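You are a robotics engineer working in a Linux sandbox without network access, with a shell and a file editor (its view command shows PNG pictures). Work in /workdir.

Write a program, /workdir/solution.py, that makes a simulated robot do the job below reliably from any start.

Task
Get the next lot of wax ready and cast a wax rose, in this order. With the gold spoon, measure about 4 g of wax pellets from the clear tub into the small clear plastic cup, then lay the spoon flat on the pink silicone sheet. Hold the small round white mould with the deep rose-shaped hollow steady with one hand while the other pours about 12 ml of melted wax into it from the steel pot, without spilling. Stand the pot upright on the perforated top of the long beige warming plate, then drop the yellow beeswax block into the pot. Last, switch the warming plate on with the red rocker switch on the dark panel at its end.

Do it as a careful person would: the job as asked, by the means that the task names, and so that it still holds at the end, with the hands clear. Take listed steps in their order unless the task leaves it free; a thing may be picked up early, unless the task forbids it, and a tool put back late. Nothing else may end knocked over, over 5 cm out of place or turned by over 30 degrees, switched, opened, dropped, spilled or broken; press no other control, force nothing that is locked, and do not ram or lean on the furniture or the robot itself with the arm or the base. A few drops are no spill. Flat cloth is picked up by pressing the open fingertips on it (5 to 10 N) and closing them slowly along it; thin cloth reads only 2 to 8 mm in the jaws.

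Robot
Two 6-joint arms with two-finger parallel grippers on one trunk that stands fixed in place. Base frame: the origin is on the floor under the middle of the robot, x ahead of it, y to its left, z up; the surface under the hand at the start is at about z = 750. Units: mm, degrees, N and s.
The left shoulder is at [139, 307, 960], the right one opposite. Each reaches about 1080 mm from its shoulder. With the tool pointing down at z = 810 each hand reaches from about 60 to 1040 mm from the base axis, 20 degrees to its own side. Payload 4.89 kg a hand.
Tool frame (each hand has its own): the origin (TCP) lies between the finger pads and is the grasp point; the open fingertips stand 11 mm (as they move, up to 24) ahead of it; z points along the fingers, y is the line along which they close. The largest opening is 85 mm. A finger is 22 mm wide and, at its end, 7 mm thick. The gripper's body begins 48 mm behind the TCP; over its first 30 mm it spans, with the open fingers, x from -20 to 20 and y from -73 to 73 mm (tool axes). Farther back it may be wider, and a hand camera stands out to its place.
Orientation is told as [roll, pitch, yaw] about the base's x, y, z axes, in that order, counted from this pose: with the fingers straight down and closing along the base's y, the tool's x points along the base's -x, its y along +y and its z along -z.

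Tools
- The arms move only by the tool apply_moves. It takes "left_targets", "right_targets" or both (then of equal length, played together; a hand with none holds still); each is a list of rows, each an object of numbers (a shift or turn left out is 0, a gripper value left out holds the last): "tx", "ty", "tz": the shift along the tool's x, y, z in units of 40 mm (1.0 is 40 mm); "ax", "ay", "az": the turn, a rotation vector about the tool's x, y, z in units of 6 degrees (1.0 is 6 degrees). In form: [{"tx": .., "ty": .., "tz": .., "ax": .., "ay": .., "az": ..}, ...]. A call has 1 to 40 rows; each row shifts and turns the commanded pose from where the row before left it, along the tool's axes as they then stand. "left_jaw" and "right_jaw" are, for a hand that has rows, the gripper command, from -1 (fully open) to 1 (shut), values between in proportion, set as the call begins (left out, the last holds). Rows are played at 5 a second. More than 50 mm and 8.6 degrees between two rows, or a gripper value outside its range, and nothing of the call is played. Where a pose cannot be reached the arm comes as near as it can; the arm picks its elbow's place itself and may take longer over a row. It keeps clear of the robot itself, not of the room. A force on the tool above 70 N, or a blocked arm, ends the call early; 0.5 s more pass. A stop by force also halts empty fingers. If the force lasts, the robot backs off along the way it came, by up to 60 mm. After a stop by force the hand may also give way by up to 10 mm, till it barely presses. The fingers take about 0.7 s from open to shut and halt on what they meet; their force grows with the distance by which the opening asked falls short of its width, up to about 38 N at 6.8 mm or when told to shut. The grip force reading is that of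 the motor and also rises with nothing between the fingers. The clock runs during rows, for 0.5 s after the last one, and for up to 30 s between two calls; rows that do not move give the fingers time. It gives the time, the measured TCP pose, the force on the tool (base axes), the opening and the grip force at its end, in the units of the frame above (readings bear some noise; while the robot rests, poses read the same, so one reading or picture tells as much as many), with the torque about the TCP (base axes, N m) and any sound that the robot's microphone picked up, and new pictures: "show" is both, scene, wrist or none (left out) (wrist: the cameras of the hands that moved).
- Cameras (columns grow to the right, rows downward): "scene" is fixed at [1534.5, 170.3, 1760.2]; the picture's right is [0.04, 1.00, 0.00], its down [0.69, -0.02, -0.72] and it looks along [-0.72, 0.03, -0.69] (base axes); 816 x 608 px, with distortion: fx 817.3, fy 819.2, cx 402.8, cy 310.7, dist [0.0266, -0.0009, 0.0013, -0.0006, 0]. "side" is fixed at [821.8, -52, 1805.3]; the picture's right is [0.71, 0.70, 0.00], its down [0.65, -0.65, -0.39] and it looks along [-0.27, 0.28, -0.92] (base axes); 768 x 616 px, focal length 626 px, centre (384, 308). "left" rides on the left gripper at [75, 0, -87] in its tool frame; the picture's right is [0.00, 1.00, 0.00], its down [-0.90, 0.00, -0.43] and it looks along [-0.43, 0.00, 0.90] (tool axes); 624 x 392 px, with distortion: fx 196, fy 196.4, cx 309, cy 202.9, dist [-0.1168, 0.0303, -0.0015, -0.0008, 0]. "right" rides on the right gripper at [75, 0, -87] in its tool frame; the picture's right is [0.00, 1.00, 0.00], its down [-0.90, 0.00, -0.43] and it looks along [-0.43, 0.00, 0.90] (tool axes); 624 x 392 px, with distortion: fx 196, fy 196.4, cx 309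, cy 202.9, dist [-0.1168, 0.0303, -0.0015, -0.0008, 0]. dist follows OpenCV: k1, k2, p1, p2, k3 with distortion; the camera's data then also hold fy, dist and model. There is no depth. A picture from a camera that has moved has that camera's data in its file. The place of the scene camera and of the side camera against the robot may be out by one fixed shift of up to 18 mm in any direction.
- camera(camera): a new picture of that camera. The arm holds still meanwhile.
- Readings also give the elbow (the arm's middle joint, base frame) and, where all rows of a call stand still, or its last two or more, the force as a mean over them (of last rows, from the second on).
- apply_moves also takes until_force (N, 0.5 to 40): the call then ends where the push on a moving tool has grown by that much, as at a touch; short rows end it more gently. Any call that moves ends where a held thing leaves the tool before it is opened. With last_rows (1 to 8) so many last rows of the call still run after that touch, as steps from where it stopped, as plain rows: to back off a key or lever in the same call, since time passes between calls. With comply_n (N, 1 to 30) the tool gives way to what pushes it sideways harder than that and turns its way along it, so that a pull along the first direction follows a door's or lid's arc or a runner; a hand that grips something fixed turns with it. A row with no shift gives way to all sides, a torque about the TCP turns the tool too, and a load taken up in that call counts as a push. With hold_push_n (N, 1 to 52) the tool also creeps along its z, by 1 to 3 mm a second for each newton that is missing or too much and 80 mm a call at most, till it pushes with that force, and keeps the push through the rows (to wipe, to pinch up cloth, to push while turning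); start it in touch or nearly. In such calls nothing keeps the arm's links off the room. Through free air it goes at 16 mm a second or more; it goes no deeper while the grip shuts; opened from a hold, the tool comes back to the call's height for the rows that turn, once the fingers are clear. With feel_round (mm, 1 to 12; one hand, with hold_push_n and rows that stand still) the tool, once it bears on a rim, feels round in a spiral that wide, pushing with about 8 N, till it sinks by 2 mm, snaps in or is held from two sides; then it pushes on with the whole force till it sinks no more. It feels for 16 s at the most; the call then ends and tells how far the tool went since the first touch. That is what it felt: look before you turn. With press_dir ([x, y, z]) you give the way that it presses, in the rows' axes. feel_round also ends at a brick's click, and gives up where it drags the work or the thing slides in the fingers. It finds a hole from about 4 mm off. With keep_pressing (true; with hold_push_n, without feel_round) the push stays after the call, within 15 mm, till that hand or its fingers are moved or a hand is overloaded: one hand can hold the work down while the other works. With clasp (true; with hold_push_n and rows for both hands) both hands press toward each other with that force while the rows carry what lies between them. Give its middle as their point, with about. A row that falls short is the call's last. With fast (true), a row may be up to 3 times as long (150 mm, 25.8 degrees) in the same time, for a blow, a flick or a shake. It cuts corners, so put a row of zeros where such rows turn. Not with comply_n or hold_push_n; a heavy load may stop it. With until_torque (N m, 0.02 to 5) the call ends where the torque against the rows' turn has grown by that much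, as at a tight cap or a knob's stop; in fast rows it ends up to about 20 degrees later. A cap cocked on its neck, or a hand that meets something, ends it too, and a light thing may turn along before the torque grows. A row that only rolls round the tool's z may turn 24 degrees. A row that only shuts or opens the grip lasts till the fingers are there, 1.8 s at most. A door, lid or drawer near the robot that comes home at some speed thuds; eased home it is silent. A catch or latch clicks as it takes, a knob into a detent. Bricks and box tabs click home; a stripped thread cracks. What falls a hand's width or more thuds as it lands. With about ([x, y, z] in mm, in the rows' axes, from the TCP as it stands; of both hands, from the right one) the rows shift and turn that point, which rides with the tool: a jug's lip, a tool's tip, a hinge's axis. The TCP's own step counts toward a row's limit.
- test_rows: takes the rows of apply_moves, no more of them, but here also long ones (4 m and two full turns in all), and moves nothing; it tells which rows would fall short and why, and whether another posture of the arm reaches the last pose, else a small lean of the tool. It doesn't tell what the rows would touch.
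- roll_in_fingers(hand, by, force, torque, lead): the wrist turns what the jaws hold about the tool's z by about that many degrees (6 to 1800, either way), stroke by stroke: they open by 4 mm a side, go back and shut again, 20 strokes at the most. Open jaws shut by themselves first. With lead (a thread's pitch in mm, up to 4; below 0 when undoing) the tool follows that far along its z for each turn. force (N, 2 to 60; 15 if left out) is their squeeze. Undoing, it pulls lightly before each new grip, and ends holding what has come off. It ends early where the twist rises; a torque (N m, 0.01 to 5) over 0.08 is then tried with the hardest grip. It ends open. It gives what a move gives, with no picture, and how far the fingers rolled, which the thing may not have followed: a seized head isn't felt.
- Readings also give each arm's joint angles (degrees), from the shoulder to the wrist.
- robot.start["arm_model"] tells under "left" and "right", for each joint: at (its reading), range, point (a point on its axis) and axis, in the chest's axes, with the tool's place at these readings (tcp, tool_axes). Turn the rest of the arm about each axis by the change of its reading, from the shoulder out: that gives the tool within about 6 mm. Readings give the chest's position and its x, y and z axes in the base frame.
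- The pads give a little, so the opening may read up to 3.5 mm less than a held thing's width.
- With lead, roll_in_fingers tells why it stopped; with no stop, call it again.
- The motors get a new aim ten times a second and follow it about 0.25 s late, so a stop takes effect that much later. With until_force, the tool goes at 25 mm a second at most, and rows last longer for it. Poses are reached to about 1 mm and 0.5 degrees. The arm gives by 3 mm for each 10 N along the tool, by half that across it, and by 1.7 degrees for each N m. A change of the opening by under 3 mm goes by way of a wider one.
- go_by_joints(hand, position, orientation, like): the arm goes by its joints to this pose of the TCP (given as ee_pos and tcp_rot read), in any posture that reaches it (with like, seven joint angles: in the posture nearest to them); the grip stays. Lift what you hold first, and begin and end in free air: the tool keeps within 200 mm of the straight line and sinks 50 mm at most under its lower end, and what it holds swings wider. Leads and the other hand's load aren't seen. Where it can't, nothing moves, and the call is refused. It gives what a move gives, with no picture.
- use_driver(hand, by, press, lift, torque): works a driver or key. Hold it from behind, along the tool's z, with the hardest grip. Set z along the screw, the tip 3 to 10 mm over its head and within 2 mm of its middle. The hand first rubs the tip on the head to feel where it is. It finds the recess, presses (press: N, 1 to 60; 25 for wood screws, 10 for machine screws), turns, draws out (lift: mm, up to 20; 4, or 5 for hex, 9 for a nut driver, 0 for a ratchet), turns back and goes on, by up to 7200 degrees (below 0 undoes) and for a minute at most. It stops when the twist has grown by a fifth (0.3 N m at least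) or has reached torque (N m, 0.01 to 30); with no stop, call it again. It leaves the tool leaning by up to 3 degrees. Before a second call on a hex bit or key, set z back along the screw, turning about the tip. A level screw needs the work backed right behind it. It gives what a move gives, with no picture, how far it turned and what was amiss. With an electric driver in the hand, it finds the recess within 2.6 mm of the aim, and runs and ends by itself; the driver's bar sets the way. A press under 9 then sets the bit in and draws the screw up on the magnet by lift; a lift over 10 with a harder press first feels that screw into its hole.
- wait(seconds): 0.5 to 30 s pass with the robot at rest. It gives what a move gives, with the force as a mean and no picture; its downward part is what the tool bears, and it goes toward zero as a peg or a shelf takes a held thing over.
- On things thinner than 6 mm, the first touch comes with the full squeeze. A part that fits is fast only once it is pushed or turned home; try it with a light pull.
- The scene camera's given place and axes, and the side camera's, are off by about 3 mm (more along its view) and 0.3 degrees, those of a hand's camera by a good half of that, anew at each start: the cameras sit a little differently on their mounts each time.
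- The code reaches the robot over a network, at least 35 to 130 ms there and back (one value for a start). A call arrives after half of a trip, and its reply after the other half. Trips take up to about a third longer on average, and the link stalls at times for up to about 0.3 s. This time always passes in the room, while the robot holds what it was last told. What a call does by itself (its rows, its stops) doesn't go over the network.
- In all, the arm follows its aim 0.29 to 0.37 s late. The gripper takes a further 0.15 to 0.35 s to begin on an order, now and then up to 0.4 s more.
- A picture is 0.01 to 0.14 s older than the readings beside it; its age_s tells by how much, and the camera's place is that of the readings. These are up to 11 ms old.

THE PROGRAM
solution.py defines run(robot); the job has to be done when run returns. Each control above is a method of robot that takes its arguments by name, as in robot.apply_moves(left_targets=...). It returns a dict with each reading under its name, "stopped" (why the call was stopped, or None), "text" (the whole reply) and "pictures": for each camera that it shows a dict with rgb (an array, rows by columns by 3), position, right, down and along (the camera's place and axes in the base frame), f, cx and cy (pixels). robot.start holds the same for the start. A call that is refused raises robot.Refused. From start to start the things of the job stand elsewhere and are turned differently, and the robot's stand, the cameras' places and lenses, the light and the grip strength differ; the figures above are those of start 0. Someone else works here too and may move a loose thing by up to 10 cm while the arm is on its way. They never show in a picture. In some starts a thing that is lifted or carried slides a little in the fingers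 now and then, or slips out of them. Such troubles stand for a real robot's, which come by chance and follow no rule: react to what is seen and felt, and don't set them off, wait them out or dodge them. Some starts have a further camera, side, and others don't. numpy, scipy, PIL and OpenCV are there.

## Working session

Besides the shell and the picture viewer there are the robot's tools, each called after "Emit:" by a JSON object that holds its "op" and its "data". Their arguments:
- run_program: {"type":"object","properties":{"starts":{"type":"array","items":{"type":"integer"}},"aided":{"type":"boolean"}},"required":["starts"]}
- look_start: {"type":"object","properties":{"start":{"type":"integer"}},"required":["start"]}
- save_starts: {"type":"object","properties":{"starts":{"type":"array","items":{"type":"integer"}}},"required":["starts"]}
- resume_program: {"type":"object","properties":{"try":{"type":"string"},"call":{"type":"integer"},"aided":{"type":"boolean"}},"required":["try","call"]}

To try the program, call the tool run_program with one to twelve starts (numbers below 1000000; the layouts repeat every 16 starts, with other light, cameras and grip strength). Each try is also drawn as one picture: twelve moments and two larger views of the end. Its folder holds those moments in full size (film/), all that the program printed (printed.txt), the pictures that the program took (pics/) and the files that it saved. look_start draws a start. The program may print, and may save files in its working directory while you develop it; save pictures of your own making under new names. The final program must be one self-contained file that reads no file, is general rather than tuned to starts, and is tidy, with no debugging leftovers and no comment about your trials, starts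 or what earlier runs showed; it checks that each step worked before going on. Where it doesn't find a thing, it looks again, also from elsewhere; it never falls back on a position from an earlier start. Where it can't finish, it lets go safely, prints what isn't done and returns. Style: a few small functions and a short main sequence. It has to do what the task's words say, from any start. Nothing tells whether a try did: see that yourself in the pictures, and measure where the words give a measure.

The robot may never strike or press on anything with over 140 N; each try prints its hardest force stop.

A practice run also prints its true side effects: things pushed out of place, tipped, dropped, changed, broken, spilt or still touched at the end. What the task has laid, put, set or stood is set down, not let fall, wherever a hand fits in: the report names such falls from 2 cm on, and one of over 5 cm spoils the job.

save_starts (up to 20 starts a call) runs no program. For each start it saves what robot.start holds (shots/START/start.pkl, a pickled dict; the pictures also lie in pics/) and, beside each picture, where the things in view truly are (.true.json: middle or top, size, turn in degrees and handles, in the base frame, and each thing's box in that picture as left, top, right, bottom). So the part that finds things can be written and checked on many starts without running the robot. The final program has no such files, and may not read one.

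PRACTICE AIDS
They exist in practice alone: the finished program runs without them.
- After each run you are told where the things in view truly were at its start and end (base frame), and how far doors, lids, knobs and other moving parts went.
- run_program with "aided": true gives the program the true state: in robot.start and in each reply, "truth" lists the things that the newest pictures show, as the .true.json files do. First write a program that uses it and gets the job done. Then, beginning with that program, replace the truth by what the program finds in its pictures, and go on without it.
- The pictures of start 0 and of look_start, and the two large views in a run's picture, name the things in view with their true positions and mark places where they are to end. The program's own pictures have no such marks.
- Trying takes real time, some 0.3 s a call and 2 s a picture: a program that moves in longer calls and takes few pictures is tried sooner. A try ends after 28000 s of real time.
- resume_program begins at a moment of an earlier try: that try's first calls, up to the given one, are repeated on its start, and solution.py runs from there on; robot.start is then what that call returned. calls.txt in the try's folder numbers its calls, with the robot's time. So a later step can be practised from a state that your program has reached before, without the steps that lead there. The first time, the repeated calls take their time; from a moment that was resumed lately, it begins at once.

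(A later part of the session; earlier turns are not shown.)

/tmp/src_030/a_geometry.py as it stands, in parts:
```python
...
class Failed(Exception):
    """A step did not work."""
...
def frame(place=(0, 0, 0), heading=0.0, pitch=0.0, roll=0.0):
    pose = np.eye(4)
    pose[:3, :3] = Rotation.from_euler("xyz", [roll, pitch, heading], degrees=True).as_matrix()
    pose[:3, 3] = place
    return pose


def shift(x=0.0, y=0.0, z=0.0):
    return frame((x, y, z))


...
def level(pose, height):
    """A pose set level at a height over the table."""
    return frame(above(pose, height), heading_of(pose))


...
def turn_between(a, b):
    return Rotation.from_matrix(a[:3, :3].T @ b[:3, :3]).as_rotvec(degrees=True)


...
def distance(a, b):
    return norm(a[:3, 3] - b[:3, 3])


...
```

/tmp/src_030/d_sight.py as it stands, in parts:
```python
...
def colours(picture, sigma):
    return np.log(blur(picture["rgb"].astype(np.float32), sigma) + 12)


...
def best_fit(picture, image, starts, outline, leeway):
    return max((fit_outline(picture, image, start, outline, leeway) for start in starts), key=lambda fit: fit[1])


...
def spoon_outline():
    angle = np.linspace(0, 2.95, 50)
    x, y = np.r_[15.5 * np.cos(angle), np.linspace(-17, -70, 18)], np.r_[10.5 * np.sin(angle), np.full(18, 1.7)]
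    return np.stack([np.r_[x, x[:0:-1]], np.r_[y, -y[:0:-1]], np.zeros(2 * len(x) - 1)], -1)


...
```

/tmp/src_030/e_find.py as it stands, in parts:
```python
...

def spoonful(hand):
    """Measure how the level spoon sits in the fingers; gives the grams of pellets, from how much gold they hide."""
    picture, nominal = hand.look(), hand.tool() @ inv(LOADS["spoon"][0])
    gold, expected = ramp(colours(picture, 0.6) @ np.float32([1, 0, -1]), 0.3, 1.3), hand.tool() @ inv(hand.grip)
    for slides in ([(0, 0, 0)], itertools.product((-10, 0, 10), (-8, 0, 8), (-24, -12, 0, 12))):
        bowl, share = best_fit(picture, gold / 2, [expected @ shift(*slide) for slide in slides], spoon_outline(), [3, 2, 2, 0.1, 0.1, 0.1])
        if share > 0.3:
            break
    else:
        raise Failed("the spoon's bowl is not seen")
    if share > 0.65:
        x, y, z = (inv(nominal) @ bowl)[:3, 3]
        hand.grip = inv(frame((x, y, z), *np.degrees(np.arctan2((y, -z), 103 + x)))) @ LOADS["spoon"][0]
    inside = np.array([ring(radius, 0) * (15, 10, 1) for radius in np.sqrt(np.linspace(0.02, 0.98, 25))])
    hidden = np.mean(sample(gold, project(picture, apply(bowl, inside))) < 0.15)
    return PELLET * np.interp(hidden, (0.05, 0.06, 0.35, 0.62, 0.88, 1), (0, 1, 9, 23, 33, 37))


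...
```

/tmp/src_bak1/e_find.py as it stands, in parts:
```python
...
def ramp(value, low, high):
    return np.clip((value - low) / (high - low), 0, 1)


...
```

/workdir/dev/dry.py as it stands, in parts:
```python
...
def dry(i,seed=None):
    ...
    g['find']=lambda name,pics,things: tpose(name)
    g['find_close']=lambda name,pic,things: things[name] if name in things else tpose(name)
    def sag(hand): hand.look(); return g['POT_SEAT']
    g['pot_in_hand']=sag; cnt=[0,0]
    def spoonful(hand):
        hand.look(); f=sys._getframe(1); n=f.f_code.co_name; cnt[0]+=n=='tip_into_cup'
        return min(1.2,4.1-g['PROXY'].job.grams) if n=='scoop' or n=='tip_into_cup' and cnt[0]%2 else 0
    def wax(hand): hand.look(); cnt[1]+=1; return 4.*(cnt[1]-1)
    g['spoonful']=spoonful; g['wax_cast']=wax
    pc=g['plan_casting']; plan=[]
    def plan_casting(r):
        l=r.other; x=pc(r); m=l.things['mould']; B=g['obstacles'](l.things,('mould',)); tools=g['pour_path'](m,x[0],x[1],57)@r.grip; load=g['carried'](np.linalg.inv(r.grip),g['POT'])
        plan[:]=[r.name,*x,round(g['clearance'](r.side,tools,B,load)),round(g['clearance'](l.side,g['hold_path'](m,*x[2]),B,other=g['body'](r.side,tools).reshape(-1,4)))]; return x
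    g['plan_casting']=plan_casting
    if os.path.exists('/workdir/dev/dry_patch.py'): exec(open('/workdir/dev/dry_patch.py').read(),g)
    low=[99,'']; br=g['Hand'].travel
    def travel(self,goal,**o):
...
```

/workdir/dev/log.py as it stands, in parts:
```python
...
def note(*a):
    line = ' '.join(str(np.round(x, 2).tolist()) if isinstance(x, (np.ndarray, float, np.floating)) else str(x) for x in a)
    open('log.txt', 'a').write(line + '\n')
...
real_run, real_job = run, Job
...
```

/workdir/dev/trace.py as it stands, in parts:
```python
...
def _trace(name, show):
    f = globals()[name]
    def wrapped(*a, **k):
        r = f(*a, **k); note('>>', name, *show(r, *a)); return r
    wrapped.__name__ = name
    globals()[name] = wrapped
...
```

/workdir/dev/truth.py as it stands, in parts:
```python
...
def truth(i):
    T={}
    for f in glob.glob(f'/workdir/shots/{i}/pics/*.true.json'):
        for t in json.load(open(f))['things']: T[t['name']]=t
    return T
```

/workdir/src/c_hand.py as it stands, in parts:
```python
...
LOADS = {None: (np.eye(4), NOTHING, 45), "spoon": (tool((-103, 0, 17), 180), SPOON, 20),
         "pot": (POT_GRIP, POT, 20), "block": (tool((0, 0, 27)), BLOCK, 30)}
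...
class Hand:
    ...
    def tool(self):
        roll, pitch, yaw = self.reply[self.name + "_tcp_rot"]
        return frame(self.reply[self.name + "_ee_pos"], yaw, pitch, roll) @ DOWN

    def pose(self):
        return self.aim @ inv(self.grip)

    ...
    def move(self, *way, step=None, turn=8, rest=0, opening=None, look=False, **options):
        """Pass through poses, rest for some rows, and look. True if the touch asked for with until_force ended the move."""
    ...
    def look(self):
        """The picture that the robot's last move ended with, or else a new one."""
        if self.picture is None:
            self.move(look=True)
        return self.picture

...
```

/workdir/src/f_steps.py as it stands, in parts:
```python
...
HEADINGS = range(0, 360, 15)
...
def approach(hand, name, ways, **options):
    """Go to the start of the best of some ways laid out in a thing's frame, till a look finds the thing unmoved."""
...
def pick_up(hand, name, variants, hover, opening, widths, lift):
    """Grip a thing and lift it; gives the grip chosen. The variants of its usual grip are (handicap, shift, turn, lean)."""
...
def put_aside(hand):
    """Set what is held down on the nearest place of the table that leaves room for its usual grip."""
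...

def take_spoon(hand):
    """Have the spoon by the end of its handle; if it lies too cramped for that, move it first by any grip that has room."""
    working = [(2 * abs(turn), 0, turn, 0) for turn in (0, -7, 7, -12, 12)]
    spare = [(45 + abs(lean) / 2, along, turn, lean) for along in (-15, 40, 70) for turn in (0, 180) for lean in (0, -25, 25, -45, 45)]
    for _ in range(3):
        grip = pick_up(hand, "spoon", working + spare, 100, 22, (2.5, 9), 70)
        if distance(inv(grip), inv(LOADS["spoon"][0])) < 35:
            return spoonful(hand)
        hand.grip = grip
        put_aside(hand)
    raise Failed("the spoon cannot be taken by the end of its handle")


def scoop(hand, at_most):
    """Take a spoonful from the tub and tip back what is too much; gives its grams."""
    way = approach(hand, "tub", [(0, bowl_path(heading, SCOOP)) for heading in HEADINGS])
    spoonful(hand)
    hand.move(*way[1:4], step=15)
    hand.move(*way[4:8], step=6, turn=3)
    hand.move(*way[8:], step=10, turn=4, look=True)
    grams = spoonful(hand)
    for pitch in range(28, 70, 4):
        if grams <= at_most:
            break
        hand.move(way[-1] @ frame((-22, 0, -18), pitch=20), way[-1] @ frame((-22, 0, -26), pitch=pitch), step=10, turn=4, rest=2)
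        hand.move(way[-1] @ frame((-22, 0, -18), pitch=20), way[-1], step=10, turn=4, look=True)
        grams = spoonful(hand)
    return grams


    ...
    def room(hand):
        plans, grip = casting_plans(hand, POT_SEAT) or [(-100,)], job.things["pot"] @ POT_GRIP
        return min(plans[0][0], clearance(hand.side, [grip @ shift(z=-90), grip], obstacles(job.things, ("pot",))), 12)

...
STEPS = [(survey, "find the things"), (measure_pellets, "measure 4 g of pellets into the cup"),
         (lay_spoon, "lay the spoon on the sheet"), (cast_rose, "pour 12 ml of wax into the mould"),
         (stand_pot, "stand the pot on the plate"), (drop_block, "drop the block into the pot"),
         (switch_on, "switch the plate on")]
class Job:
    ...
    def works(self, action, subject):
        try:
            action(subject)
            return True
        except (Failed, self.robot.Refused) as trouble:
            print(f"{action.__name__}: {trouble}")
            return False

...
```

```bash
cd /workdir; cp -r src dev/src_before_roll; python - <<'EOF'
import re
p='src/e_find.py'; s=open(p).read()
s=s.replace('''def spoonful(hand):
    """Measure how the level spoon sits in the fingers; gives the grams of pellets, from how much gold they hide."""
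    picture, nominal = hand.look(), hand.tool() @ inv(LOADS["spoon"][0])
    gold, expected = ramp(colours(picture, 0.6) @ np.float32([1, 0, -1]), 0.3, 1.3), hand.tool() @ inv(hand.grip)
''','''def golden(picture):
    return ramp(colours(picture, 0.6) @ np.float32([1, 0, -1]), 0.3, 1.3)


def spoon_askew(hand):
    """Whether the empty spoon sits in the fingers rolled about its handle."""
    picture, expected = hand.look(), hand.tool() @ inv(hand.grip)
    starts = [expected @ frame(roll=roll) for roll in (0, -30, 30)]
    bowl, share = best_fit(picture, golden(picture) / 2, starts, spoon_outline(), [3, 2, 2, 10, 0.1, 0.1])
    return share > 0.6 and abs(turn_between(expected, bowl)[0]) > 19


def spoonful(hand):
    """Measure how the level spoon sits in the fingers; gives the grams of pellets, from how much gold they hide."""
    picture, nominal = hand.look(), hand.tool() @ inv(LOADS["spoon"][0])
    gold, expected = golden(picture), hand.tool() @ inv(hand.grip)
''')
open(p,'w').write(s)
p='src/f_steps.py'; s=open(p).read()
old=s[s.index('def take_spoon(hand):'):s.index('def scoop(hand, at_most):')]
new='''def pick_spoon(hand):
    """Take the spoon by the end of its handle; if it lies too cramped for that, move it first by any grip that has room."""
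    working = [(2 * abs(turn), 0, turn, 0) for turn in (0, -7, 7, -12, 12)]
    spare = [(45 + abs(lean) / 2, along, turn, lean) for along in (-15, 40, 70) for turn in (0, 180) for lean in (0, -25, 25, -45, 45)]
    for _ in range(3):
        grip = pick_up(hand, "spoon", working + spare, 100, 22, (2.5, 9), 70)
        if distance(inv(grip), inv(LOADS["spoon"][0])) < 35:
            return
        hand.grip = grip
        put_aside(hand)
    raise Failed("the spoon cannot be taken by the end of its handle")


def right_spoon(hand):
    """Lay the spoon down and tap the rim of its bowl level with the fingertips."""
    put_aside(hand)
    way = approach(hand, "spoon", [(0, [tool((0, 0, height), heading) for height in (110, 38, 15)]) for heading in HEADINGS], opening=8)
    hand.move(way[1], step=15)
    hand.move(way[2], step=1.5, until_force=2)
    hand.move(way[1], way[0], step=15)


def take_spoon(hand):
    """Have the spoon in hand with its bowl level."""
    if hand.held != "spoon":
        pick_spoon(hand)
        if spoon_askew(hand):
            right_spoon(hand)
            pick_spoon(hand)
    spoonful(hand)


'''
s=s.replace(old,new)
open(p,'w').write(s)
EOF
cat > dev/exp14.py <<'EOF'

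def tilt(): 
    t=PROXY.truth.get('gold wax spoon'); return t and t['tilt']
_trace('spoon_askew', lambda r,h:[r,'true tilt',tilt()])
def trials(job):
    hand=job.left
    take_spoon(hand); note('>> END tilt',tilt(),spoon_askew(hand)); print('end tilt',tilt())
    put_aside(hand); print('laid',tilt())
STEPS[1:]=[(trials,'trials')]
real_job.attempt=lambda s,step: s.works(step,s)
real_job.clear_hands=lambda s:None
EOF
./mk.sh dev/exp14.py
```

```text
1261 solution.py
```

Emit:
{"op": "resume_program", "data": {"try": "033_start10", "call": 25, "aided": true}}

```text
start 10: the program ran to its end; ended at 169 s after 32 calls; force stops 0; side effects: gold spoon was dropped, not set down; gold spoon doesn't lie flat; picture: runs/034_start10/film.png
truly, at the start (base frame, mm): gold wax spoon middle [490.0, 263.0, 753.0], turned 144.0 degrees; tub of wax pellets middle [467.0, 514.0, 785.0], turned 170.0 degrees; small weighing cup middle [598.0, 424.0, 773.0], turned 154.0 degrees; pink silicone mould sheet middle [800.0, 475.0, 754.0], turned -89.0 degrees; steel melting pot middle [519.0, 25.0, 788.0], turned 94.0 degrees; white rose mould middle [434.0, -336.0, 768.0], turned -44.0 degrees; warming plate top top [727.0, 247.0, 859.0], turned -90.0 degrees; yellow beeswax block middle [326.0, -108.0, 758.0], turned 62.0 degrees; red warming plate switch middle [787.0, 412.0, 781.0], turned to -10.0 degrees (shut -10.0, open 10.0); fan button middle [754.0, 41.0, 779.0], slid to -0.0 (shut 0.0, open 2.0); warming plate cord middle [649.0, -240.0, 757.0]; warming plate minus key middle [677.0, 407.0, 781.0], slid to -0.0 (shut 0.0, open 2.0); blue hand fan middle [775.0, 47.0, 768.0], turned -74.0 degrees; warming plate plus key middle [702.0, 408.0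, 781.0], slid to -0.0 (shut 0.0, open 2.0); warming plate middle [738.0, 263.0, 804.0], turned -88.0 degrees; fan rotor middle [823.0, 61.0, 768.0], turned to 0.0 degrees (shut 0.0, open 360.0)
truly, at the end (base frame, mm): gold wax spoon middle [482.0, 265.0, 753.0], turned 145.0 degrees; tub of wax pellets middle [467.0, 514.0, 785.0], turned 170.0 degrees; small weighing cup middle [598.0, 424.0, 773.0], turned 154.0 degrees; pink silicone mould sheet middle [800.0, 475.0, 754.0], turned -89.0 degrees; steel melting pot middle [519.0, 25.0, 788.0], turned 94.0 degrees; white rose mould middle [434.0, -336.0, 768.0], turned -44.0 degrees; warming plate top top [727.0, 247.0, 859.0], turned -90.0 degrees; yellow beeswax block middle [326.0, -108.0, 758.0], turned 62.0 degrees; red warming plate switch middle [787.0, 412.0, 781.0], turned to -10.0 degrees (shut -10.0, open 10.0); warming plate minus key middle [677.0, 407.0, 781.0], slid to -0.0 (shut 0.0, open 2.0); warming plate plus key middle [702.0, 408.0, 781.0], slid to -0.0 (shut 0.0, open 2.0); warming plate middle [738.0, 263.0, 804.0], turned -88.0 degrees; warming plate plug middle [723.0, -558.0, 807.0], turned -90.0 degrees; dial middle [750.0, -390.0, 798.0], turned to 0.0 degrees (shut 0.0, open 355.0); fan button middle [754.0, 41.0, 779.0], slid to -0.0 (shut 0.0, open 2.0); warming plate cord middle [649.0, -240.0, 757.0]
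truly, parts that move: red warming plate switch turns from -10 (shut) to 10 (open) degrees: -10 at the start, -10 to -10 on the way, -10 at the end; fan button slides from 0 (shut) to 2 (open) mm: -0 at the start, -0 to -0 on the way, -0 at the end; warming plate minus key slides from 0 (shut) to 2 (open) mm: -0 at the start, -0 to -0 on the way, -0 at the end; warming plate plus key slides from 0 (shut) to 2 (open) mm: -0 at the start, -0 to -0 on the way, -0 at the end; fan rotor turns from 0 (shut) to 360 (open) degrees: 0 at the start, 0 to 0 on the way, 0 at the end; dial turns from 0 (shut) to 355 (open) degrees: 0 at the start, 0 to 0 on the way, 0 at the end; ring clamp screw turns from 0 (shut) to 360 (open) degrees: 0 at the start, 0 to 0 on the way, 0 at the end; microscope carriage slides from 0 (shut) to 85 (open) mm: 0.1 at the start, 0.1 to 0.1 on the way, 0.1 at the end
end tilt 33
laid 33
```

```bash
cd /workdir; cut -c1-230 runs/034_start10/log.txt; grep -i spoon runs/034_start10/printed.txt | head -5 | cut -c1-300
```

```text
1 75.0 <lambda>/works/survey/travel r 14 [524.8, -51.3, 1080.2] [0.1, 0.0, 0.0] F [0.3, -0.5, -0.7] w 85.0 0.1 
2 77.8 <lambda>/works/survey/travel r 10 [522.4, -279.8, 1077.6] [0.1, 0.0, 0.0] F [0.6, 0.6, -0.1] w 85.0 0.0 
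3 82.7 <lambda>/works/survey/travel l 21 [524.1, 480.0, 1079.1] [-0.3, 0.4, 0.1] F [0.0, -0.2, -0.5] w 22.0 0.1 
4 85.6 <lambda>/works/survey/travel l 11 [521.4, 227.4, 1077.5] [-0.3, 0.0, -0.4] F [-0.3, 0.5, 0.1] w 22.0 0.1 
5 89.0 <lambda>/works/survey/travel l 13 [855.6, 339.5, 1079.3] [-0.3, 0.0, -0.4] F [-0.2, -0.5, -0.5] w 22.0 0.0 
6 106.3 <lambda>/works/trials/take_spoon/pick_spoon/pick_up/park/travel r 7 [478.5, -419.9, 1080.3] [0.1, 0.0, 0.0] F [-0.1, -0.2, -0.7] w 85.0 0.0 
7 112.3 <lambda>/works/trials/take_spoon/pick_spoon/pick_up/approach/travel l 26 [444.0, 293.9, 875.8] [0.0, 0.0, 144.9] F [-0.4, 0.0, 1.0] w 22.0 0.0 
>> find_close spoon [532.03, 230.97, 757.0] -35 moved 5.0 err [0.28, -0.48]
8 114.4 <lambda>/works/trials/take_spoon/pick_spoon/pick_up l 5 [448.1, 291.8, 799.5] [0.1, -0.1, 144.9] F [0.8, 0.2, -0.1] w 22.0 0.0 
9 115.5 <lambda>/works/trials/take_spoon/pick_spoon/pick_up l 2 [448.6, 291.2, 780.7] [0.1, -0.1, 144.9] F [0.1, 0.1, -0.6] w 22.0 0.1 
10 117.6 <lambda>/works/trials/take_spoon/pick_spoon/pick_up l 8 [447.8, 290.4, 774.0] [0.0, 0.0, 144.9] F [0.0, -0.9, 0.1] w 22.0 0.0 ["stopped in row 7 (left hand): the force on the tool changed by as much as was asked; the comm
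11 120.3 <lambda>/works/trials/take_spoon/pick_spoon/pick_up l 6 [447.8, 290.4, 774.2] [0.0, 0.0, 144.9] F [0.8, -0.2, 1.7] w 4.4 32.0 
12 122.8 <lambda>/works/trials/take_spoon/pick_spoon/pick_up l 9 [448.5, 290.2, 844.1] [0.0, -0.1, 144.9] F [1.2, 0.5, -0.2] w 4.4 31.9 
>> spoon_askew True true tilt 32
13 125.8 <lambda>/works/trials/take_spoon/right_spoon/put_aside/travel l 4 [448.9, 289.9, 818.8] [0.0, -0.1, 144.9] F [-0.7, 0.8, -0.5] w 4.4 32.2 
14 127.9 <lambda>/works/trials/take_spoon/right_spoon/put_aside/set_down l 7 [447.0, 290.9, 787.2] [0.1, -0.1, 144.9] F [-0.4, 0.8, -0.1] w 4.4 32.2 
15 130.6 <lambda>/works/trials/take_spoon/right_spoon/put_aside/set_down l 22 [447.7, 290.0, 774.2] [0.0, 0.0, 144.9] F [0.4, 0.5, -0.7] w 4.4 32.5 ["stopped in row 10 (left hand): the force on the tool changed by as much as was a
16 132.7 <lambda>/works/trials/take_spoon/right_spoon/put_aside/set_down/let_go l 5 [447.6, 290.0, 774.3] [0.0, 0.0, 144.9] F [0.5, -0.2, 0.5] w 19.9 0.0 
17 134.8 <lambda>/works/trials/take_spoon/right_spoon/put_aside/set_down/let_go l 7 [447.2, 291.1, 854.4] [0.1, 0.0, 144.9] F [0.1, -0.4, 0.5] w 19.9 0.1 
18 138.0 <lambda>/works/trials/take_spoon/right_spoon/approach/travel l 10 [532.2, 231.9, 867.0] [0.1, -0.2, 99.5] F [0.3, 0.2, -0.6] w 8.0 0.1 
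>> find_close spoon [531.57, 230.26, 757.0] -35 moved 1.0 err [0.42, 0.67]
19 140.1 <lambda>/works/trials/take_spoon/right_spoon l 5 [532.0, 229.9, 791.3] [-0.1, 0.1, 100.6] F [0.2, -0.1, -0.2] w 8.0 0.0 
20 142.0 <lambda>/works/trials/take_spoon/right_spoon l 15 [532.1, 229.9, 786.3] [-0.1, 0.2, 100.6] F [-0.3, -0.5, -0.3] w 8.0 0.0 ["stopped in row 6 (left hand): the force on the tool changed by as much as was asked; the commande
21 143.9 <lambda>/works/trials/take_spoon/right_spoon l 6 [530.4, 231.5, 866.7] [0.2, -0.2, 100.1] F [0.7, 0.2, 0.5] w 8.0 0.0 
22 147.2 <lambda>/works/trials/take_spoon/pick_spoon/pick_up/approach/travel l 10 [446.2, 288.5, 874.3] [0.2, 0.0, 145.2] F [-0.5, -0.5, -0.8] w 21.8 0.0 
>> find_close spoon [532.57, 230.79, 757.0] -35 moved 1.0 err [1.42, 1.2]
23 149.2 <lambda>/works/trials/take_spoon/pick_spoon/pick_up l 5 [448.7, 290.6, 800.2] [-0.2, -0.2, 144.7] F [-0.6, 0.8, 0.8] w 21.8 0.1 
24 150.3 <lambda>/works/trials/take_spoon/pick_spoon/pick_up l 2 [449.4, 290.1, 781.3] [-0.2, -0.2, 144.7] F [0.0, -0.2, 0.1] w 21.8 0.0 
25 152.4 <lambda>/works/trials/take_spoon/pick_spoon/pick_up l 9 [448.4, 289.9, 774.2] [-0.1, -0.1, 144.7] F [-0.1, -0.5, 0.5] w 21.8 0.3 ["stopped in row 7 (left hand): the force on the tool changed by as much as was asked; the c
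26 154.7 <lambda>/works/trials/take_spoon/pick_spoon/pick_up l 6 [448.3, 290.0, 774.3] [-0.2, -0.1, 144.7] F [0.2, 0.6, 0.2] w 4.5 32.0 
27 157.2 <lambda>/works/trials/take_spoon/pick_spoon/pick_up l 9 [448.6, 291.4, 844.4] [-0.1, -0.2, 144.7] F [-0.2, 0.3, -1.0] w 4.5 32.6 
>> spoonful 3.02 bowl [0.0, 0.0, 0.0] total 0.0
>> spoon_askew True true tilt 33
>> END tilt 33 True
28 160.1 <lambda>/works/trials/put_aside/travel l 4 [448.6, 289.7, 818.6] [0.0, 0.3, 144.7] F [-0.7, -0.1, -0.3] w 4.5 32.3 
29 162.2 <lambda>/works/trials/put_aside/set_down l 7 [448.8, 289.5, 786.6] [0.0, 0.2, 144.7] F [0.1, 0.2, -0.5] w 4.5 32.1 
30 164.8 <lambda>/works/trials/put_aside/set_down l 22 [448.3, 290.4, 774.4] [0.0, 0.2, 144.7] F [0.5, 0.0, 0.5] w 4.5 32.3 ["stopped in row 10 (left hand): the force on the tool changed by as much as was asked; the commanded pose
31 166.9 <lambda>/works/trials/put_aside/set_down/let_go l 5 [448.3, 290.5, 774.4] [0.0, 0.2, 144.7] F [0.0, 0.6, -0.1] w 21.2 0.0 
32 169.0 <lambda>/works/trials/put_aside/set_down/let_go l 7 [447.1, 291.0, 855.8] [0.0, 0.2, 144.7] F [-0.3, -0.1, 0.2] w 21.2 0.1 
```

```bash
cd /workdir; python - <<'EOF'
p='src/e_find.py'; s=open(p).read()
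s=s.replace('''def spoon_askew(hand):
    """Whether the empty spoon sits in the fingers rolled about its handle."""''','''def spoon_roll(hand):
    """How far the empty spoon sits rolled about its handle in the fingers."""''')
s=s.replace("return share > 0.6 and abs(turn_between(expected, bowl)[0]) > 19","return turn_between(expected, bowl)[0] if share > 0.6 else 0")
open(p,'w').write(s)
p='src/f_steps.py'; s=open(p).read()
old=s[s.index('def right_spoon(hand):'):s.index('def scoop(hand, at_most):')]
new='''def right_spoon(hand, high_side):
    """Lay the spoon down and stroke the high side of its bowl level with the fingertips."""
    put_aside(hand)
    stroke = [(0, 2 * high_side, 110), (0, 2 * high_side, 35), (0, 12 * high_side, 24.5)]
    way = approach(hand, "spoon", [(0, [tool(place, heading) for place in stroke]) for heading in HEADINGS], opening=0)
    hand.move(way[1], step=10)
    hand.move(way[2], step=1.5, until_force=5)
    hand.move(shift(z=80) @ hand.pose(), step=10)


def take_spoon(hand):
    """Have the spoon in hand with its bowl level."""
    if hand.held != "spoon":
        pick_spoon(hand)
        roll = spoon_roll(hand)
        if abs(roll) > 19:
            right_spoon(hand, np.sign(roll))
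            pick_spoon(hand)
    spoonful(hand)


'''
s=s.replace(old,new)
open(p,'w').write(s)
EOF
sed -i 's/spoon_askew/spoon_roll/g' dev/exp14.py; ./mk.sh dev/exp14.py
```

```text
1263 solution.py
```

Emit:
{"op": "resume_program", "data": {"try": "033_start10", "call": 25, "aided": true}}

```text
start 10: the program ran to its end; ended at 170 s after 32 calls; force stops 0; side effects: gold spoon was dropped, not set down; picture: runs/035_start10/film.png
truly, at the start (base frame, mm): gold wax spoon middle [490.0, 263.0, 753.0], turned 144.0 degrees; tub of wax pellets middle [467.0, 514.0, 785.0], turned 170.0 degrees; small weighing cup middle [598.0, 424.0, 773.0], turned 154.0 degrees; pink silicone mould sheet middle [800.0, 475.0, 754.0], turned -89.0 degrees; steel melting pot middle [519.0, 25.0, 788.0], turned 94.0 degrees; white rose mould middle [434.0, -336.0, 768.0], turned -44.0 degrees; warming plate top top [727.0, 247.0, 859.0], turned -90.0 degrees; yellow beeswax block middle [326.0, -108.0, 758.0], turned 62.0 degrees; red warming plate switch middle [787.0, 412.0, 781.0], turned to -10.0 degrees (shut -10.0, open 10.0); fan button middle [754.0, 41.0, 779.0], slid to -0.0 (shut 0.0, open 2.0); warming plate cord middle [649.0, -240.0, 757.0]; warming plate minus key middle [677.0, 407.0, 781.0], slid to -0.0 (shut 0.0, open 2.0); blue hand fan middle [775.0, 47.0, 768.0], turned -74.0 degrees; warming plate plus key middle [702.0, 408.0, 781.0], slid to -0.0 (shut 0.0, open 2.0); warming plate middle [738.0, 263.0, 804.0], turned -88.0 degrees; fan rotor middle [823.0, 61.0, 768.0], turned to 0.0 degrees (shut 0.0, open 360.0)
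truly, at the end (base frame, mm): gold wax spoon middle [482.0, 264.0, 753.0], turned 145.0 degrees; tub of wax pellets middle [467.0, 514.0, 785.0], turned 170.0 degrees; small weighing cup middle [598.0, 424.0, 773.0], turned 154.0 degrees; pink silicone mould sheet middle [800.0, 475.0, 754.0], turned -89.0 degrees; steel melting pot middle [519.0, 25.0, 788.0], turned 94.0 degrees; white rose mould middle [434.0, -336.0, 768.0], turned -44.0 degrees; warming plate top top [727.0, 247.0, 859.0], turned -90.0 degrees; yellow beeswax block middle [326.0, -108.0, 758.0], turned 62.0 degrees; red warming plate switch middle [787.0, 412.0, 781.0], turned to -10.0 degrees (shut -10.0, open 10.0); warming plate minus key middle [677.0, 407.0, 781.0], slid to -0.0 (shut 0.0, open 2.0); warming plate plus key middle [702.0, 408.0, 781.0], slid to -0.0 (shut 0.0, open 2.0); warming plate middle [738.0, 263.0, 804.0], turned -88.0 degrees; warming plate plug middle [723.0, -558.0, 807.0], turned -90.0 degrees; dial middle [750.0, -390.0, 798.0], turned to 0.0 degrees (shut 0.0, open 355.0); fan button middle [754.0, 41.0, 779.0], slid to -0.0 (shut 0.0, open 2.0); warming plate cord middle [649.0, -240.0, 757.0]
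truly, parts that move: red warming plate switch turns from -10 (shut) to 10 (open) degrees: -10 at the start, -10 to -10 on the way, -10 at the end; fan button slides from 0 (shut) to 2 (open) mm: -0 at the start, -0 to -0 on the way, -0 at the end; warming plate minus key slides from 0 (shut) to 2 (open) mm: -0 at the start, -0 to -0 on the way, -0 at the end; warming plate plus key slides from 0 (shut) to 2 (open) mm: -0 at the start, -0 to -0 on the way, -0 at the end; fan rotor turns from 0 (shut) to 360 (open) degrees: 0 at the start, 0 to 0 on the way, 0 at the end; dial turns from 0 (shut) to 355 (open) degrees: 0 at the start, 0 to 0 on the way, 0 at the end; ring clamp screw turns from 0 (shut) to 360 (open) degrees: 0 at the start, 0 to 0 on the way, 0 at the end; microscope carriage slides from 0 (shut) to 85 (open) mm: 0.1 at the start, 0.1 to 0.1 on the way, 0.1 at the end
end tilt 2
laid 2
```

```bash
cd /workdir; cut -c1-230 runs/035_start10/log.txt | tail -28
```

```text
11 119.0 <lambda>/works/trials/take_spoon/pick_spoon/pick_up l 6 [448.4, 290.4, 774.0] [0.0, 0.0, 145.6] F [-0.3, -0.4, -0.7] w 4.6 32.1 
12 121.5 <lambda>/works/trials/take_spoon/pick_spoon/pick_up l 9 [448.5, 290.2, 843.8] [0.0, -0.1, 145.6] F [-0.5, -0.3, -0.9] w 4.6 32.3 
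>> spoon_roll -33.49 true tilt 33
13 124.2 <lambda>/works/trials/take_spoon/right_spoon/put_aside/travel l 4 [449.4, 289.5, 818.3] [0.0, -0.1, 145.6] F [0.1, -0.1, -0.1] w 4.6 33.1 
14 126.3 <lambda>/works/trials/take_spoon/right_spoon/put_aside/set_down l 7 [447.0, 290.3, 786.4] [0.0, -0.1, 145.6] F [0.0, 0.1, -0.9] w 4.6 31.8 
15 129.0 <lambda>/works/trials/take_spoon/right_spoon/put_aside/set_down l 22 [448.0, 289.8, 774.1] [0.0, 0.0, 145.6] F [0.7, 0.6, 0.8] w 4.6 32.2 ["stopped in row 10 (left hand): the force on the tool changed by as much as was as
16 131.1 <lambda>/works/trials/take_spoon/right_spoon/put_aside/set_down/let_go l 5 [448.0, 289.8, 774.2] [0.0, 0.0, 145.6] F [0.2, -0.3, -0.4] w 20.8 0.1 
17 133.2 <lambda>/works/trials/take_spoon/right_spoon/put_aside/set_down/let_go l 7 [447.3, 291.0, 854.4] [0.0, 0.0, 145.6] F [0.2, 0.6, 0.3] w 20.8 0.0 
18 136.4 <lambda>/works/trials/take_spoon/right_spoon/approach/travel l 10 [531.8, 231.0, 867.3] [0.1, 0.2, 100.4] F [-0.6, 0.2, 0.3] w 0.0 29.4 
>> find_close spoon [532.6, 231.14, 757.0] -34 moved 1.0 err [-0.14, 0.69]
19 139.1 <lambda>/works/trials/take_spoon/right_spoon l 8 [532.7, 228.0, 789.4] [0.2, 0.2, 100.9] F [0.7, -0.2, 0.2] w 0.0 29.1 
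20 141.8 <lambda>/works/trials/take_spoon/right_spoon l 10 [526.4, 221.1, 780.9] [0.2, 0.2, 101.4] F [-0.2, 0.5, 0.8] w 0.0 29.1 
21 144.3 <lambda>/works/trials/take_spoon/right_spoon l 9 [525.6, 221.2, 861.1] [0.1, 0.2, 101.4] F [0.7, 0.3, -0.5] w 0.0 28.6 
22 147.7 <lambda>/works/trials/take_spoon/pick_spoon/pick_up/approach/travel l 10 [446.3, 288.2, 872.5] [0.2, -0.1, 146.1] F [0.3, -1.0, 0.3] w 22.0 0.1 
>> find_close spoon [531.15, 228.76, 757.0] -35 moved 3.0 err [-0.0, 0.18]
23 149.8 <lambda>/works/trials/take_spoon/pick_spoon/pick_up l 5 [448.2, 288.8, 799.2] [0.0, -0.1, 144.9] F [0.3, 0.2, 0.3] w 22.0 0.1 
24 150.9 <lambda>/works/trials/take_spoon/pick_spoon/pick_up l 2 [447.1, 288.0, 780.5] [0.1, -0.1, 145.0] F [-0.3, -0.2, -0.3] w 22.0 0.1 
25 152.8 <lambda>/works/trials/take_spoon/pick_spoon/pick_up l 8 [447.1, 287.8, 774.0] [0.0, -0.1, 144.9] F [0.0, -0.8, 1.5] w 22.0 0.1 ["stopped in row 6 (left hand): the force on the tool changed by as much as was asked; the com
26 155.3 <lambda>/works/trials/take_spoon/pick_spoon/pick_up l 6 [447.0, 287.8, 774.2] [0.0, -0.1, 144.9] F [-0.3, 0.5, 0.0] w 4.5 32.6 
27 157.8 <lambda>/works/trials/take_spoon/pick_spoon/pick_up l 9 [446.8, 289.1, 844.9] [0.1, -0.1, 145.0] F [0.5, -0.6, -0.6] w 4.5 31.9 
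>> spoonful 0.0 bowl [-0.59, 0.17, -1.58] total 0.0
>> spoon_roll 0.06 true tilt 2
>> END tilt 2 0.06
28 160.9 <lambda>/works/trials/put_aside/travel l 4 [446.8, 287.6, 818.5] [0.1, 1.1, 144.7] F [0.2, -0.8, -0.1] w 4.5 32.1 
29 163.0 <lambda>/works/trials/put_aside/set_down l 7 [447.5, 288.5, 787.0] [0.1, 1.1, 144.7] F [-0.1, 0.2, -0.2] w 4.5 32.8 
30 165.6 <lambda>/works/trials/put_aside/set_down l 22 [446.8, 288.4, 774.8] [0.1, 1.1, 144.7] F [-0.1, 1.1, 0.2] w 4.5 32.7 ["stopped in row 10 (left hand): the force on the tool changed by as much as was asked; the commanded pos
31 167.7 <lambda>/works/trials/put_aside/set_down/let_go l 5 [446.8, 288.4, 774.8] [0.1, 1.1, 144.7] F [-0.6, -0.1, -0.5] w 20.7 0.1 
32 169.8 <lambda>/works/trials/put_aside/set_down/let_go l 7 [445.0, 289.8, 855.9] [0.1, 1.1, 144.7] F [0.1, -0.4, -0.6] w 20.7 0.0 
```

```bash
cd /workdir; python - <<'EOF'
p='src/f_steps.py'; s=open(p).read()
old=s[s.index('def take_spoon(hand):'):s.index('def scoop(hand, at_most):')]
new='''def take_spoon(hand):
    """Have the spoon in hand; one that lay rolled over on the table is righted first."""
    rightings = 0 if hand.held == "spoon" else 2
    pick_spoon(hand)
    for _ in range(rightings):
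        roll = spoon_roll(hand)
        if abs(roll) < 19:
            break
        right_spoon(hand, np.sign(roll))
        pick_spoon(hand)
    spoonful(hand)


'''
s=s.replace(old,new)
open(p,'w').write(s)
EOF
echo "_trace('spoon_roll', lambda r, h: [float(r)])" >> dev/trace.py
sed -i "s/    g\['spoonful'\]=spoonful; g\['wax_cast'\]=wax/    g['spoonful']=spoonful; g['wax_cast']=wax; g['spoon_roll']=lambda h:0/" dev/dry.py
./mk.sh; sed -n 8,22p runs/032_start245/log.txt | cut -c1-200; cat dry.sh
```

```text
1255 solution.py
>> find_close spoon [504.4, 476.0, 757.0] -138 moved 2.0
8 39.3 attempt/works/measure_pellets/take_spoon/pick_up l 5 [581.0, 544.6, 799.0] [-0.2, 0.0, 42.1] F [-0.4, 1.1, 0.4] w 21.8 0.1 
9 40.4 attempt/works/measure_pellets/take_spoon/pick_up l 2 [580.7, 544.8, 781.9] [-0.2, 0.1, 42.1] F [-0.3, 0.7, -0.4] w 21.8 0.0 
10 42.5 attempt/works/measure_pellets/take_spoon/pick_up l 9 [580.5, 544.7, 774.0] [-0.2, 0.1, 42.1] F [0.5, 0.3, 1.0] w 21.8 0.0 ["stopped in row 7 (left hand): the force on the tool changed by as mu
11 45.0 attempt/works/measure_pellets/take_spoon/pick_up l 6 [580.5, 544.7, 774.1] [-0.2, 0.0, 42.0] F [0.2, 0.1, 0.7] w 4.5 36.2 
12 47.5 attempt/works/measure_pellets/take_spoon/pick_up l 9 [579.9, 544.4, 843.2] [0.1, 0.2, 42.1] F [-0.1, 0.4, -0.6] w 4.5 36.4 
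>> spoonful 0.29 bowl [-0.19, 0.16, -2.23] total 0.0
13 50.0 attempt/works/measure_pellets/scoop/approach/travel l 18 [591.0, 478.1, 878.2] [0.0, 0.3, 38.0] F [-1.2, 0.1, 0.3] w 0.2 32.9 ['heard: thud', 'stopped in row 9 (left hand): the held thing left
>> FAILED the spoon slipped out of the left hand
14 52.9 attempt/works/measure_pellets/take_spoon/pick_up/approach/travel l 5 [590.8, 477.6, 873.8] [0.0, 0.2, 38.0] F [0.2, -0.1, 0.1] w 21.9 0.0 
>> find_close spoon [514.46, 475.52, 757.0] -137 moved 61.0
15 55.2 attempt/works/measure_pellets/take_spoon/pick_up/approach/travel l 6 [591.2, 545.1, 875.3] [0.2, -0.1, 42.7] F [-0.4, 0.2, 0.5] w 21.9 0.1 
>> find_close spoon [514.69, 474.77, 757.0] -136 moved 1.0
16 57.3 attempt/works/measure_pellets/take_spoon/pick_up l 5 [589.1, 546.2, 797.8] [-0.1, -0.2, 43.6] F [-0.8, 0.1, 0.0] w 21.9 0.0 
17 58.5 attempt/works/measure_pellets/take_spoon/pick_up l 2 [589.6, 546.6, 781.2] [-0.1, -0.2, 43.7] F [-0.5, 0.0, -0.3] w 21.9 0.1 
(L="range(0,16,2)" timeout 560 python dev/dry.py "$@" > /tmp/d1 2>&1 &  L="range(1,16,2)" timeout 560 python dev/dry.py "$@" > /tmp/d2 2>&1; wait; cat /tmp/d1 /tmp/d2 | uniq | cut -c1-150)
```

Emit:
{"op": "resume_program", "data": {"try": "032_start245", "call": 13}}

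```text
start 245: the program ran to its end; ended at 439 s after 124 calls; force stops 0; side effects: none; picture: runs/036_start245/film.png
truly, at the start (base frame, mm): gold wax spoon middle [548.0, 517.0, 753.0], turned 42.0 degrees; tub of wax pellets middle [557.0, 308.0, 785.0], turned -74.0 degrees; small weighing cup middle [508.0, 184.0, 773.0], turned -155.0 degrees; pink silicone mould sheet middle [850.0, 475.0, 754.0], turned -89.0 degrees; steel melting pot middle [500.0, -90.0, 788.0], turned -90.0 degrees; white rose mould middle [364.0, -251.0, 768.0], turned -128.0 degrees; warming plate top top [777.0, 247.0, 859.0], turned -90.0 degrees; yellow beeswax block middle [366.0, 108.0, 758.0], turned -130.0 degrees; warming plate middle [788.0, 263.0, 804.0], turned -88.0 degrees; white wax petal middle [741.0, 621.0, 771.0], turned -73.0 degrees; white petal veiner middle [741.0, 621.0, 760.0], turned -73.0 degrees; fan button middle [804.0, 41.0, 779.0], slid to -0.0 (shut 0.0, open 2.0); warming plate cord middle [699.0, -240.0, 757.0]; orange modelling tool middle [817.0, 588.0, 760.0], turned -132.0 degrees; hot plate knob middle [785.0, 688.0, 773.0], turned to 0.0 degrees (shut 0.0, open 240.0); blue hand fan middle [825.0, 47.0, 768.0], turned -74.0 degrees
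truly, at the end (base frame, mm): gold wax spoon middle [850.0, 476.0, 760.0], turned 1.0 degrees; tub of wax pellets middle [561.0, 310.0, 785.0], turned -76.0 degrees; small weighing cup middle [508.0, 184.0, 773.0], turned -155.0 degrees; pink silicone mould sheet middle [850.0, 475.0, 754.0], turned -89.0 degrees; steel melting pot middle [790.0, 209.0, 897.0], turned -75.0 degrees; white rose mould middle [365.0, -251.0, 768.0], turned -129.0 degrees; warming plate top top [777.0, 247.0, 859.0], turned -90.0 degrees; yellow beeswax block middle [781.0, 245.0, 871.0], turned -136.0 degrees; red warming plate switch middle [837.0, 412.0, 781.0], turned to 10.0 degrees (shut -10.0, open 10.0); warming plate minus key middle [727.0, 407.0, 781.0], slid to -0.0 (shut 0.0, open 2.0); warming plate plus key middle [752.0, 408.0, 781.0], slid to -0.0 (shut 0.0, open 2.0); warming plate plug middle [773.0, -558.0, 807.0], turned -90.0 degrees; dial middle [800.0, -390.0, 798.0], turned to 0.0 degrees (shut 0.0, open 355.0); warming plate cord middle [699.0, -240.0, 757.0]; warming plate middle [788.0, 263.0, 804.0], turned -88.0 degrees; kitchen timer middle [800.0, -390.0, 767.0], turned -90.0 degrees
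truly, parts that move: fan button slides from 0 (shut) to 2 (open) mm: -0 at the start, -0 to -0 on the way, -0 at the end; hot plate knob turns from 0 (shut) to 240 (open) degrees: 0 at the start, 0 to 0 on the way, 0 at the end; dial turns from 0 (shut) to 355 (open) degrees: 0 at the start, 0 to 0 on the way, 0 at the end; ring clamp screw turns from 0 (shut) to 360 (open) degrees: 0 at the start, 0 to 0 on the way, 0 at the end; microscope carriage slides from 0 (shut) to 85 (open) mm: 0.1 at the start, 0.1 to 0.1 on the way, 0.1 at the end; sprung tweezer leaf turns from 0 (shut) to 6 (open) degrees: -0 at the start, -0 to -0 on the way, -0 at the end; red warming plate switch turns from -10 (shut) to 10 (open) degrees: -10 at the start, -10 to 10 on the way, 10 at the end; warming plate minus key slides from 0 (shut) to 2 (open) mm: -0 at the start, -0 to -0 on the way, -0 at the end
3.7 g of pellets are in the cup
11.3 ml of wax are in the mould
```

```bash
cd /workdir; grep -n ">>" runs/036_start245/log.txt | head -50 | cut -c1-160; grep -n right_spoon runs/036_start245/log.txt | cut -c1-200
```

```text
8:>> find_close spoon NONE
10:>> find_close spoon [512.38, 476.93, 757.0] -138
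12:>> find_close spoon [514.44, 474.11, 757.0] -136 moved 3.0
18:>> spoon_roll -34.47
25:>> find_close spoon NONE
27:>> find_close spoon [515.02, 473.7, 757.0] -136 moved 2.0
29:>> find_close spoon [516.04, 475.11, 757.0] -137 moved 2.0
34:>> find_close spoon [512.18, 476.57, 757.0] -138 moved 4.0
40:>> spoon_roll -2.78
41:>> spoonful 0.2 bowl [0.15, 0.71, -2.05] total 0.0
43:>> find_close tub [558.8, 306.7, 750.0] 0 moved 1.0
44:>> spoonful 0.0 bowl [-0.02, 0.53, -1.14] total 0.0
48:>> spoonful 33.96 bowl [-0.02, 0.53, -1.14] total 0.0
50:>> find_close cup [507.69, 183.53, 750.0] 0 moved 1.0
51:>> spoonful 34.41 bowl [0.42, 0.26, -1.98] total 0.0
55:>> spoonful 1.98 bowl [0.52, -0.22, -2.22] total 1.38
56:>> tip_into_cup grams 1.3
58:>> find_close tub [559.4, 308.32, 750.0] 0 moved 2.0
59:>> spoonful 1.98 bowl [0.19, 0.08, -2.16] total 1.3
63:>> spoonful 32.52 bowl [-0.35, -0.01, -1.09] total 1.3
65:>> find_close cup [507.14, 184.6, 750.0] 0 moved 1.0
66:>> spoonful 33.09 bowl [-0.09, 0.02, -6.75] total 1.3
70:>> spoonful 0.0 bowl [0.11, -0.02, -7.45] total 2.62
71:>> tip_into_cup grams 2.62
73:>> find_close tub [560.8, 308.1, 750.0] 0 moved 1.0
74:>> spoonful 0.0 bowl [-0.18, -0.06, -7.15] total 2.62
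78:>> spoonful 27.6 bowl [-0.33, 0.53, -5.8] total 2.62
80:>> find_close cup [507.09, 183.92, 750.0] 0 moved 1.0
81:>> spoonful 27.87 bowl [-0.2, -0.12, -7.45] total 2.62
85:>> spoonful 2.02 bowl [-0.27, 0.31, -9.58] total 3.74
86:>> tip_into_cup grams 3.65
87:>> find_close cup [506.98, 183.62, 750.0] 0 moved 0.0
88:>> spoonful 2.02 bowl [-0.22, 0.3, -9.55] total 3.65
90:>> find_close sheet [848.74, 475.26, 758.0] 1 moved 1.0
91:>> spoonful 1.81 bowl [-0.38, 0.14, -8.73] total 3.65
97:>> find_close spoon [789.89, 474.96, 765.0] -179 moved 0.0
99:>> find_close pot [499.85, -48.23, 750.0] -89 moved 1.0
104:>> pot_in_hand 16.08 [-0.19, -0.29, 0.25]
108:>> find_close mould [365.04, -249.38, 750.0] 3 moved 3.0
112:>> wax_cast 0.0 [365.29, -249.12]
114:>> pot_in_hand 2.51 [0.39, -0.41, -0.02]
116:>> pot_in_hand 1.81 [-0.07, -1.0, 0.24]
120:>> pour_once 320 -1 53.2
122:>> wax_cast 4.33 [365.37, -249.02]
124:>> pot_in_hand 1.7 [-0.01, -0.48, 0.43]
126:>> pot_in_hand 1.7 [-0.21, -0.9, 0.26]
130:>> pour_once 320 -1 53.85
132:>> wax_cast 8.13 [365.34, -249.06]
134:>> pot_in_hand 2.55 [0.31, -0.49, 0.05]
136:>> pot_in_hand 2.06 [0.07, -0.79, 0.23]
19:15 103.4 attempt/works/measure_pellets/take_spoon/right_spoon/put_aside/travel l 4 [588.0, 544.4, 817.4] [0.3, -0.3, 43.6] F [-0.1, -0.2, 0.2] w 4.3 36.6 
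20:16 105.5 attempt/works/measure_pellets/take_spoon/right_spoon/put_aside/set_down l 7 [588.4, 543.5, 785.5] [0.2, -0.3, 43.6] F [-0.7, 0.0, 0.2] w 4.3 36.3 
21:17 108.4 attempt/works/measure_pellets/take_spoon/right_spoon/put_aside/set_down l 22 [588.4, 543.7, 774.1] [0.2, -0.1, 43.6] F [0.8, -0.2, -0.1] w 4.3 35.9 ["stopped in row 11 (left hand): the for
22:18 110.7 attempt/works/measure_pellets/take_spoon/right_spoon/put_aside/set_down/let_go l 5 [588.4, 543.7, 774.2] [0.2, -0.1, 43.6] F [0.8, 0.3, -0.1] w 20.0 0.0 
23:19 112.9 attempt/works/measure_pellets/take_spoon/right_spoon/put_aside/set_down/let_go l 7 [589.2, 543.5, 853.5] [0.2, -0.1, 43.6] F [-0.2, -0.4, -0.5] w 20.0 0.1 
24:20 115.5 attempt/works/measure_pellets/take_spoon/right_spoon/approach/travel l 7 [512.4, 475.1, 867.0] [-0.2, 0.0, 43.6] F [0.3, 0.3, 0.4] w 0.1 31.9 
26:21 118.5 attempt/works/measure_pellets/take_spoon/right_spoon/approach/locate/search/travel l 9 [567.7, 526.5, 1010.3] [0.0, 0.2, 45.1] F [-0.7, 0.2, -0.2] w 0.1 32.2 
28:22 121.7 attempt/works/measure_pellets/take_spoon/right_spoon/approach/travel l 9 [513.3, 477.4, 865.6] [0.0, 0.0, 58.3] F [0.0, -0.1, -0.2] w 0.1 32.7 
30:23 124.5 attempt/works/measure_pellets/take_spoon/right_spoon l 8 [515.3, 476.4, 791.0] [0.2, 0.1, 57.8] F [0.3, -0.9, 0.3] w 0.1 32.4 
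31:24 127.3 attempt/works/measure_pellets/take_spoon/right_spoon l 10 [507.9, 485.2, 781.7] [0.1, 0.1, 57.8] F [-0.2, 0.0, 0.4] w 0.1 31.9 
32:25 129.8 attempt/works/measure_pellets/take_spoon/right_spoon l 9 [508.3, 485.1, 862.0] [0.1, 0.1, 57.8] F [0.3, -0.2, 0.4] w 0.1 32.3 
```

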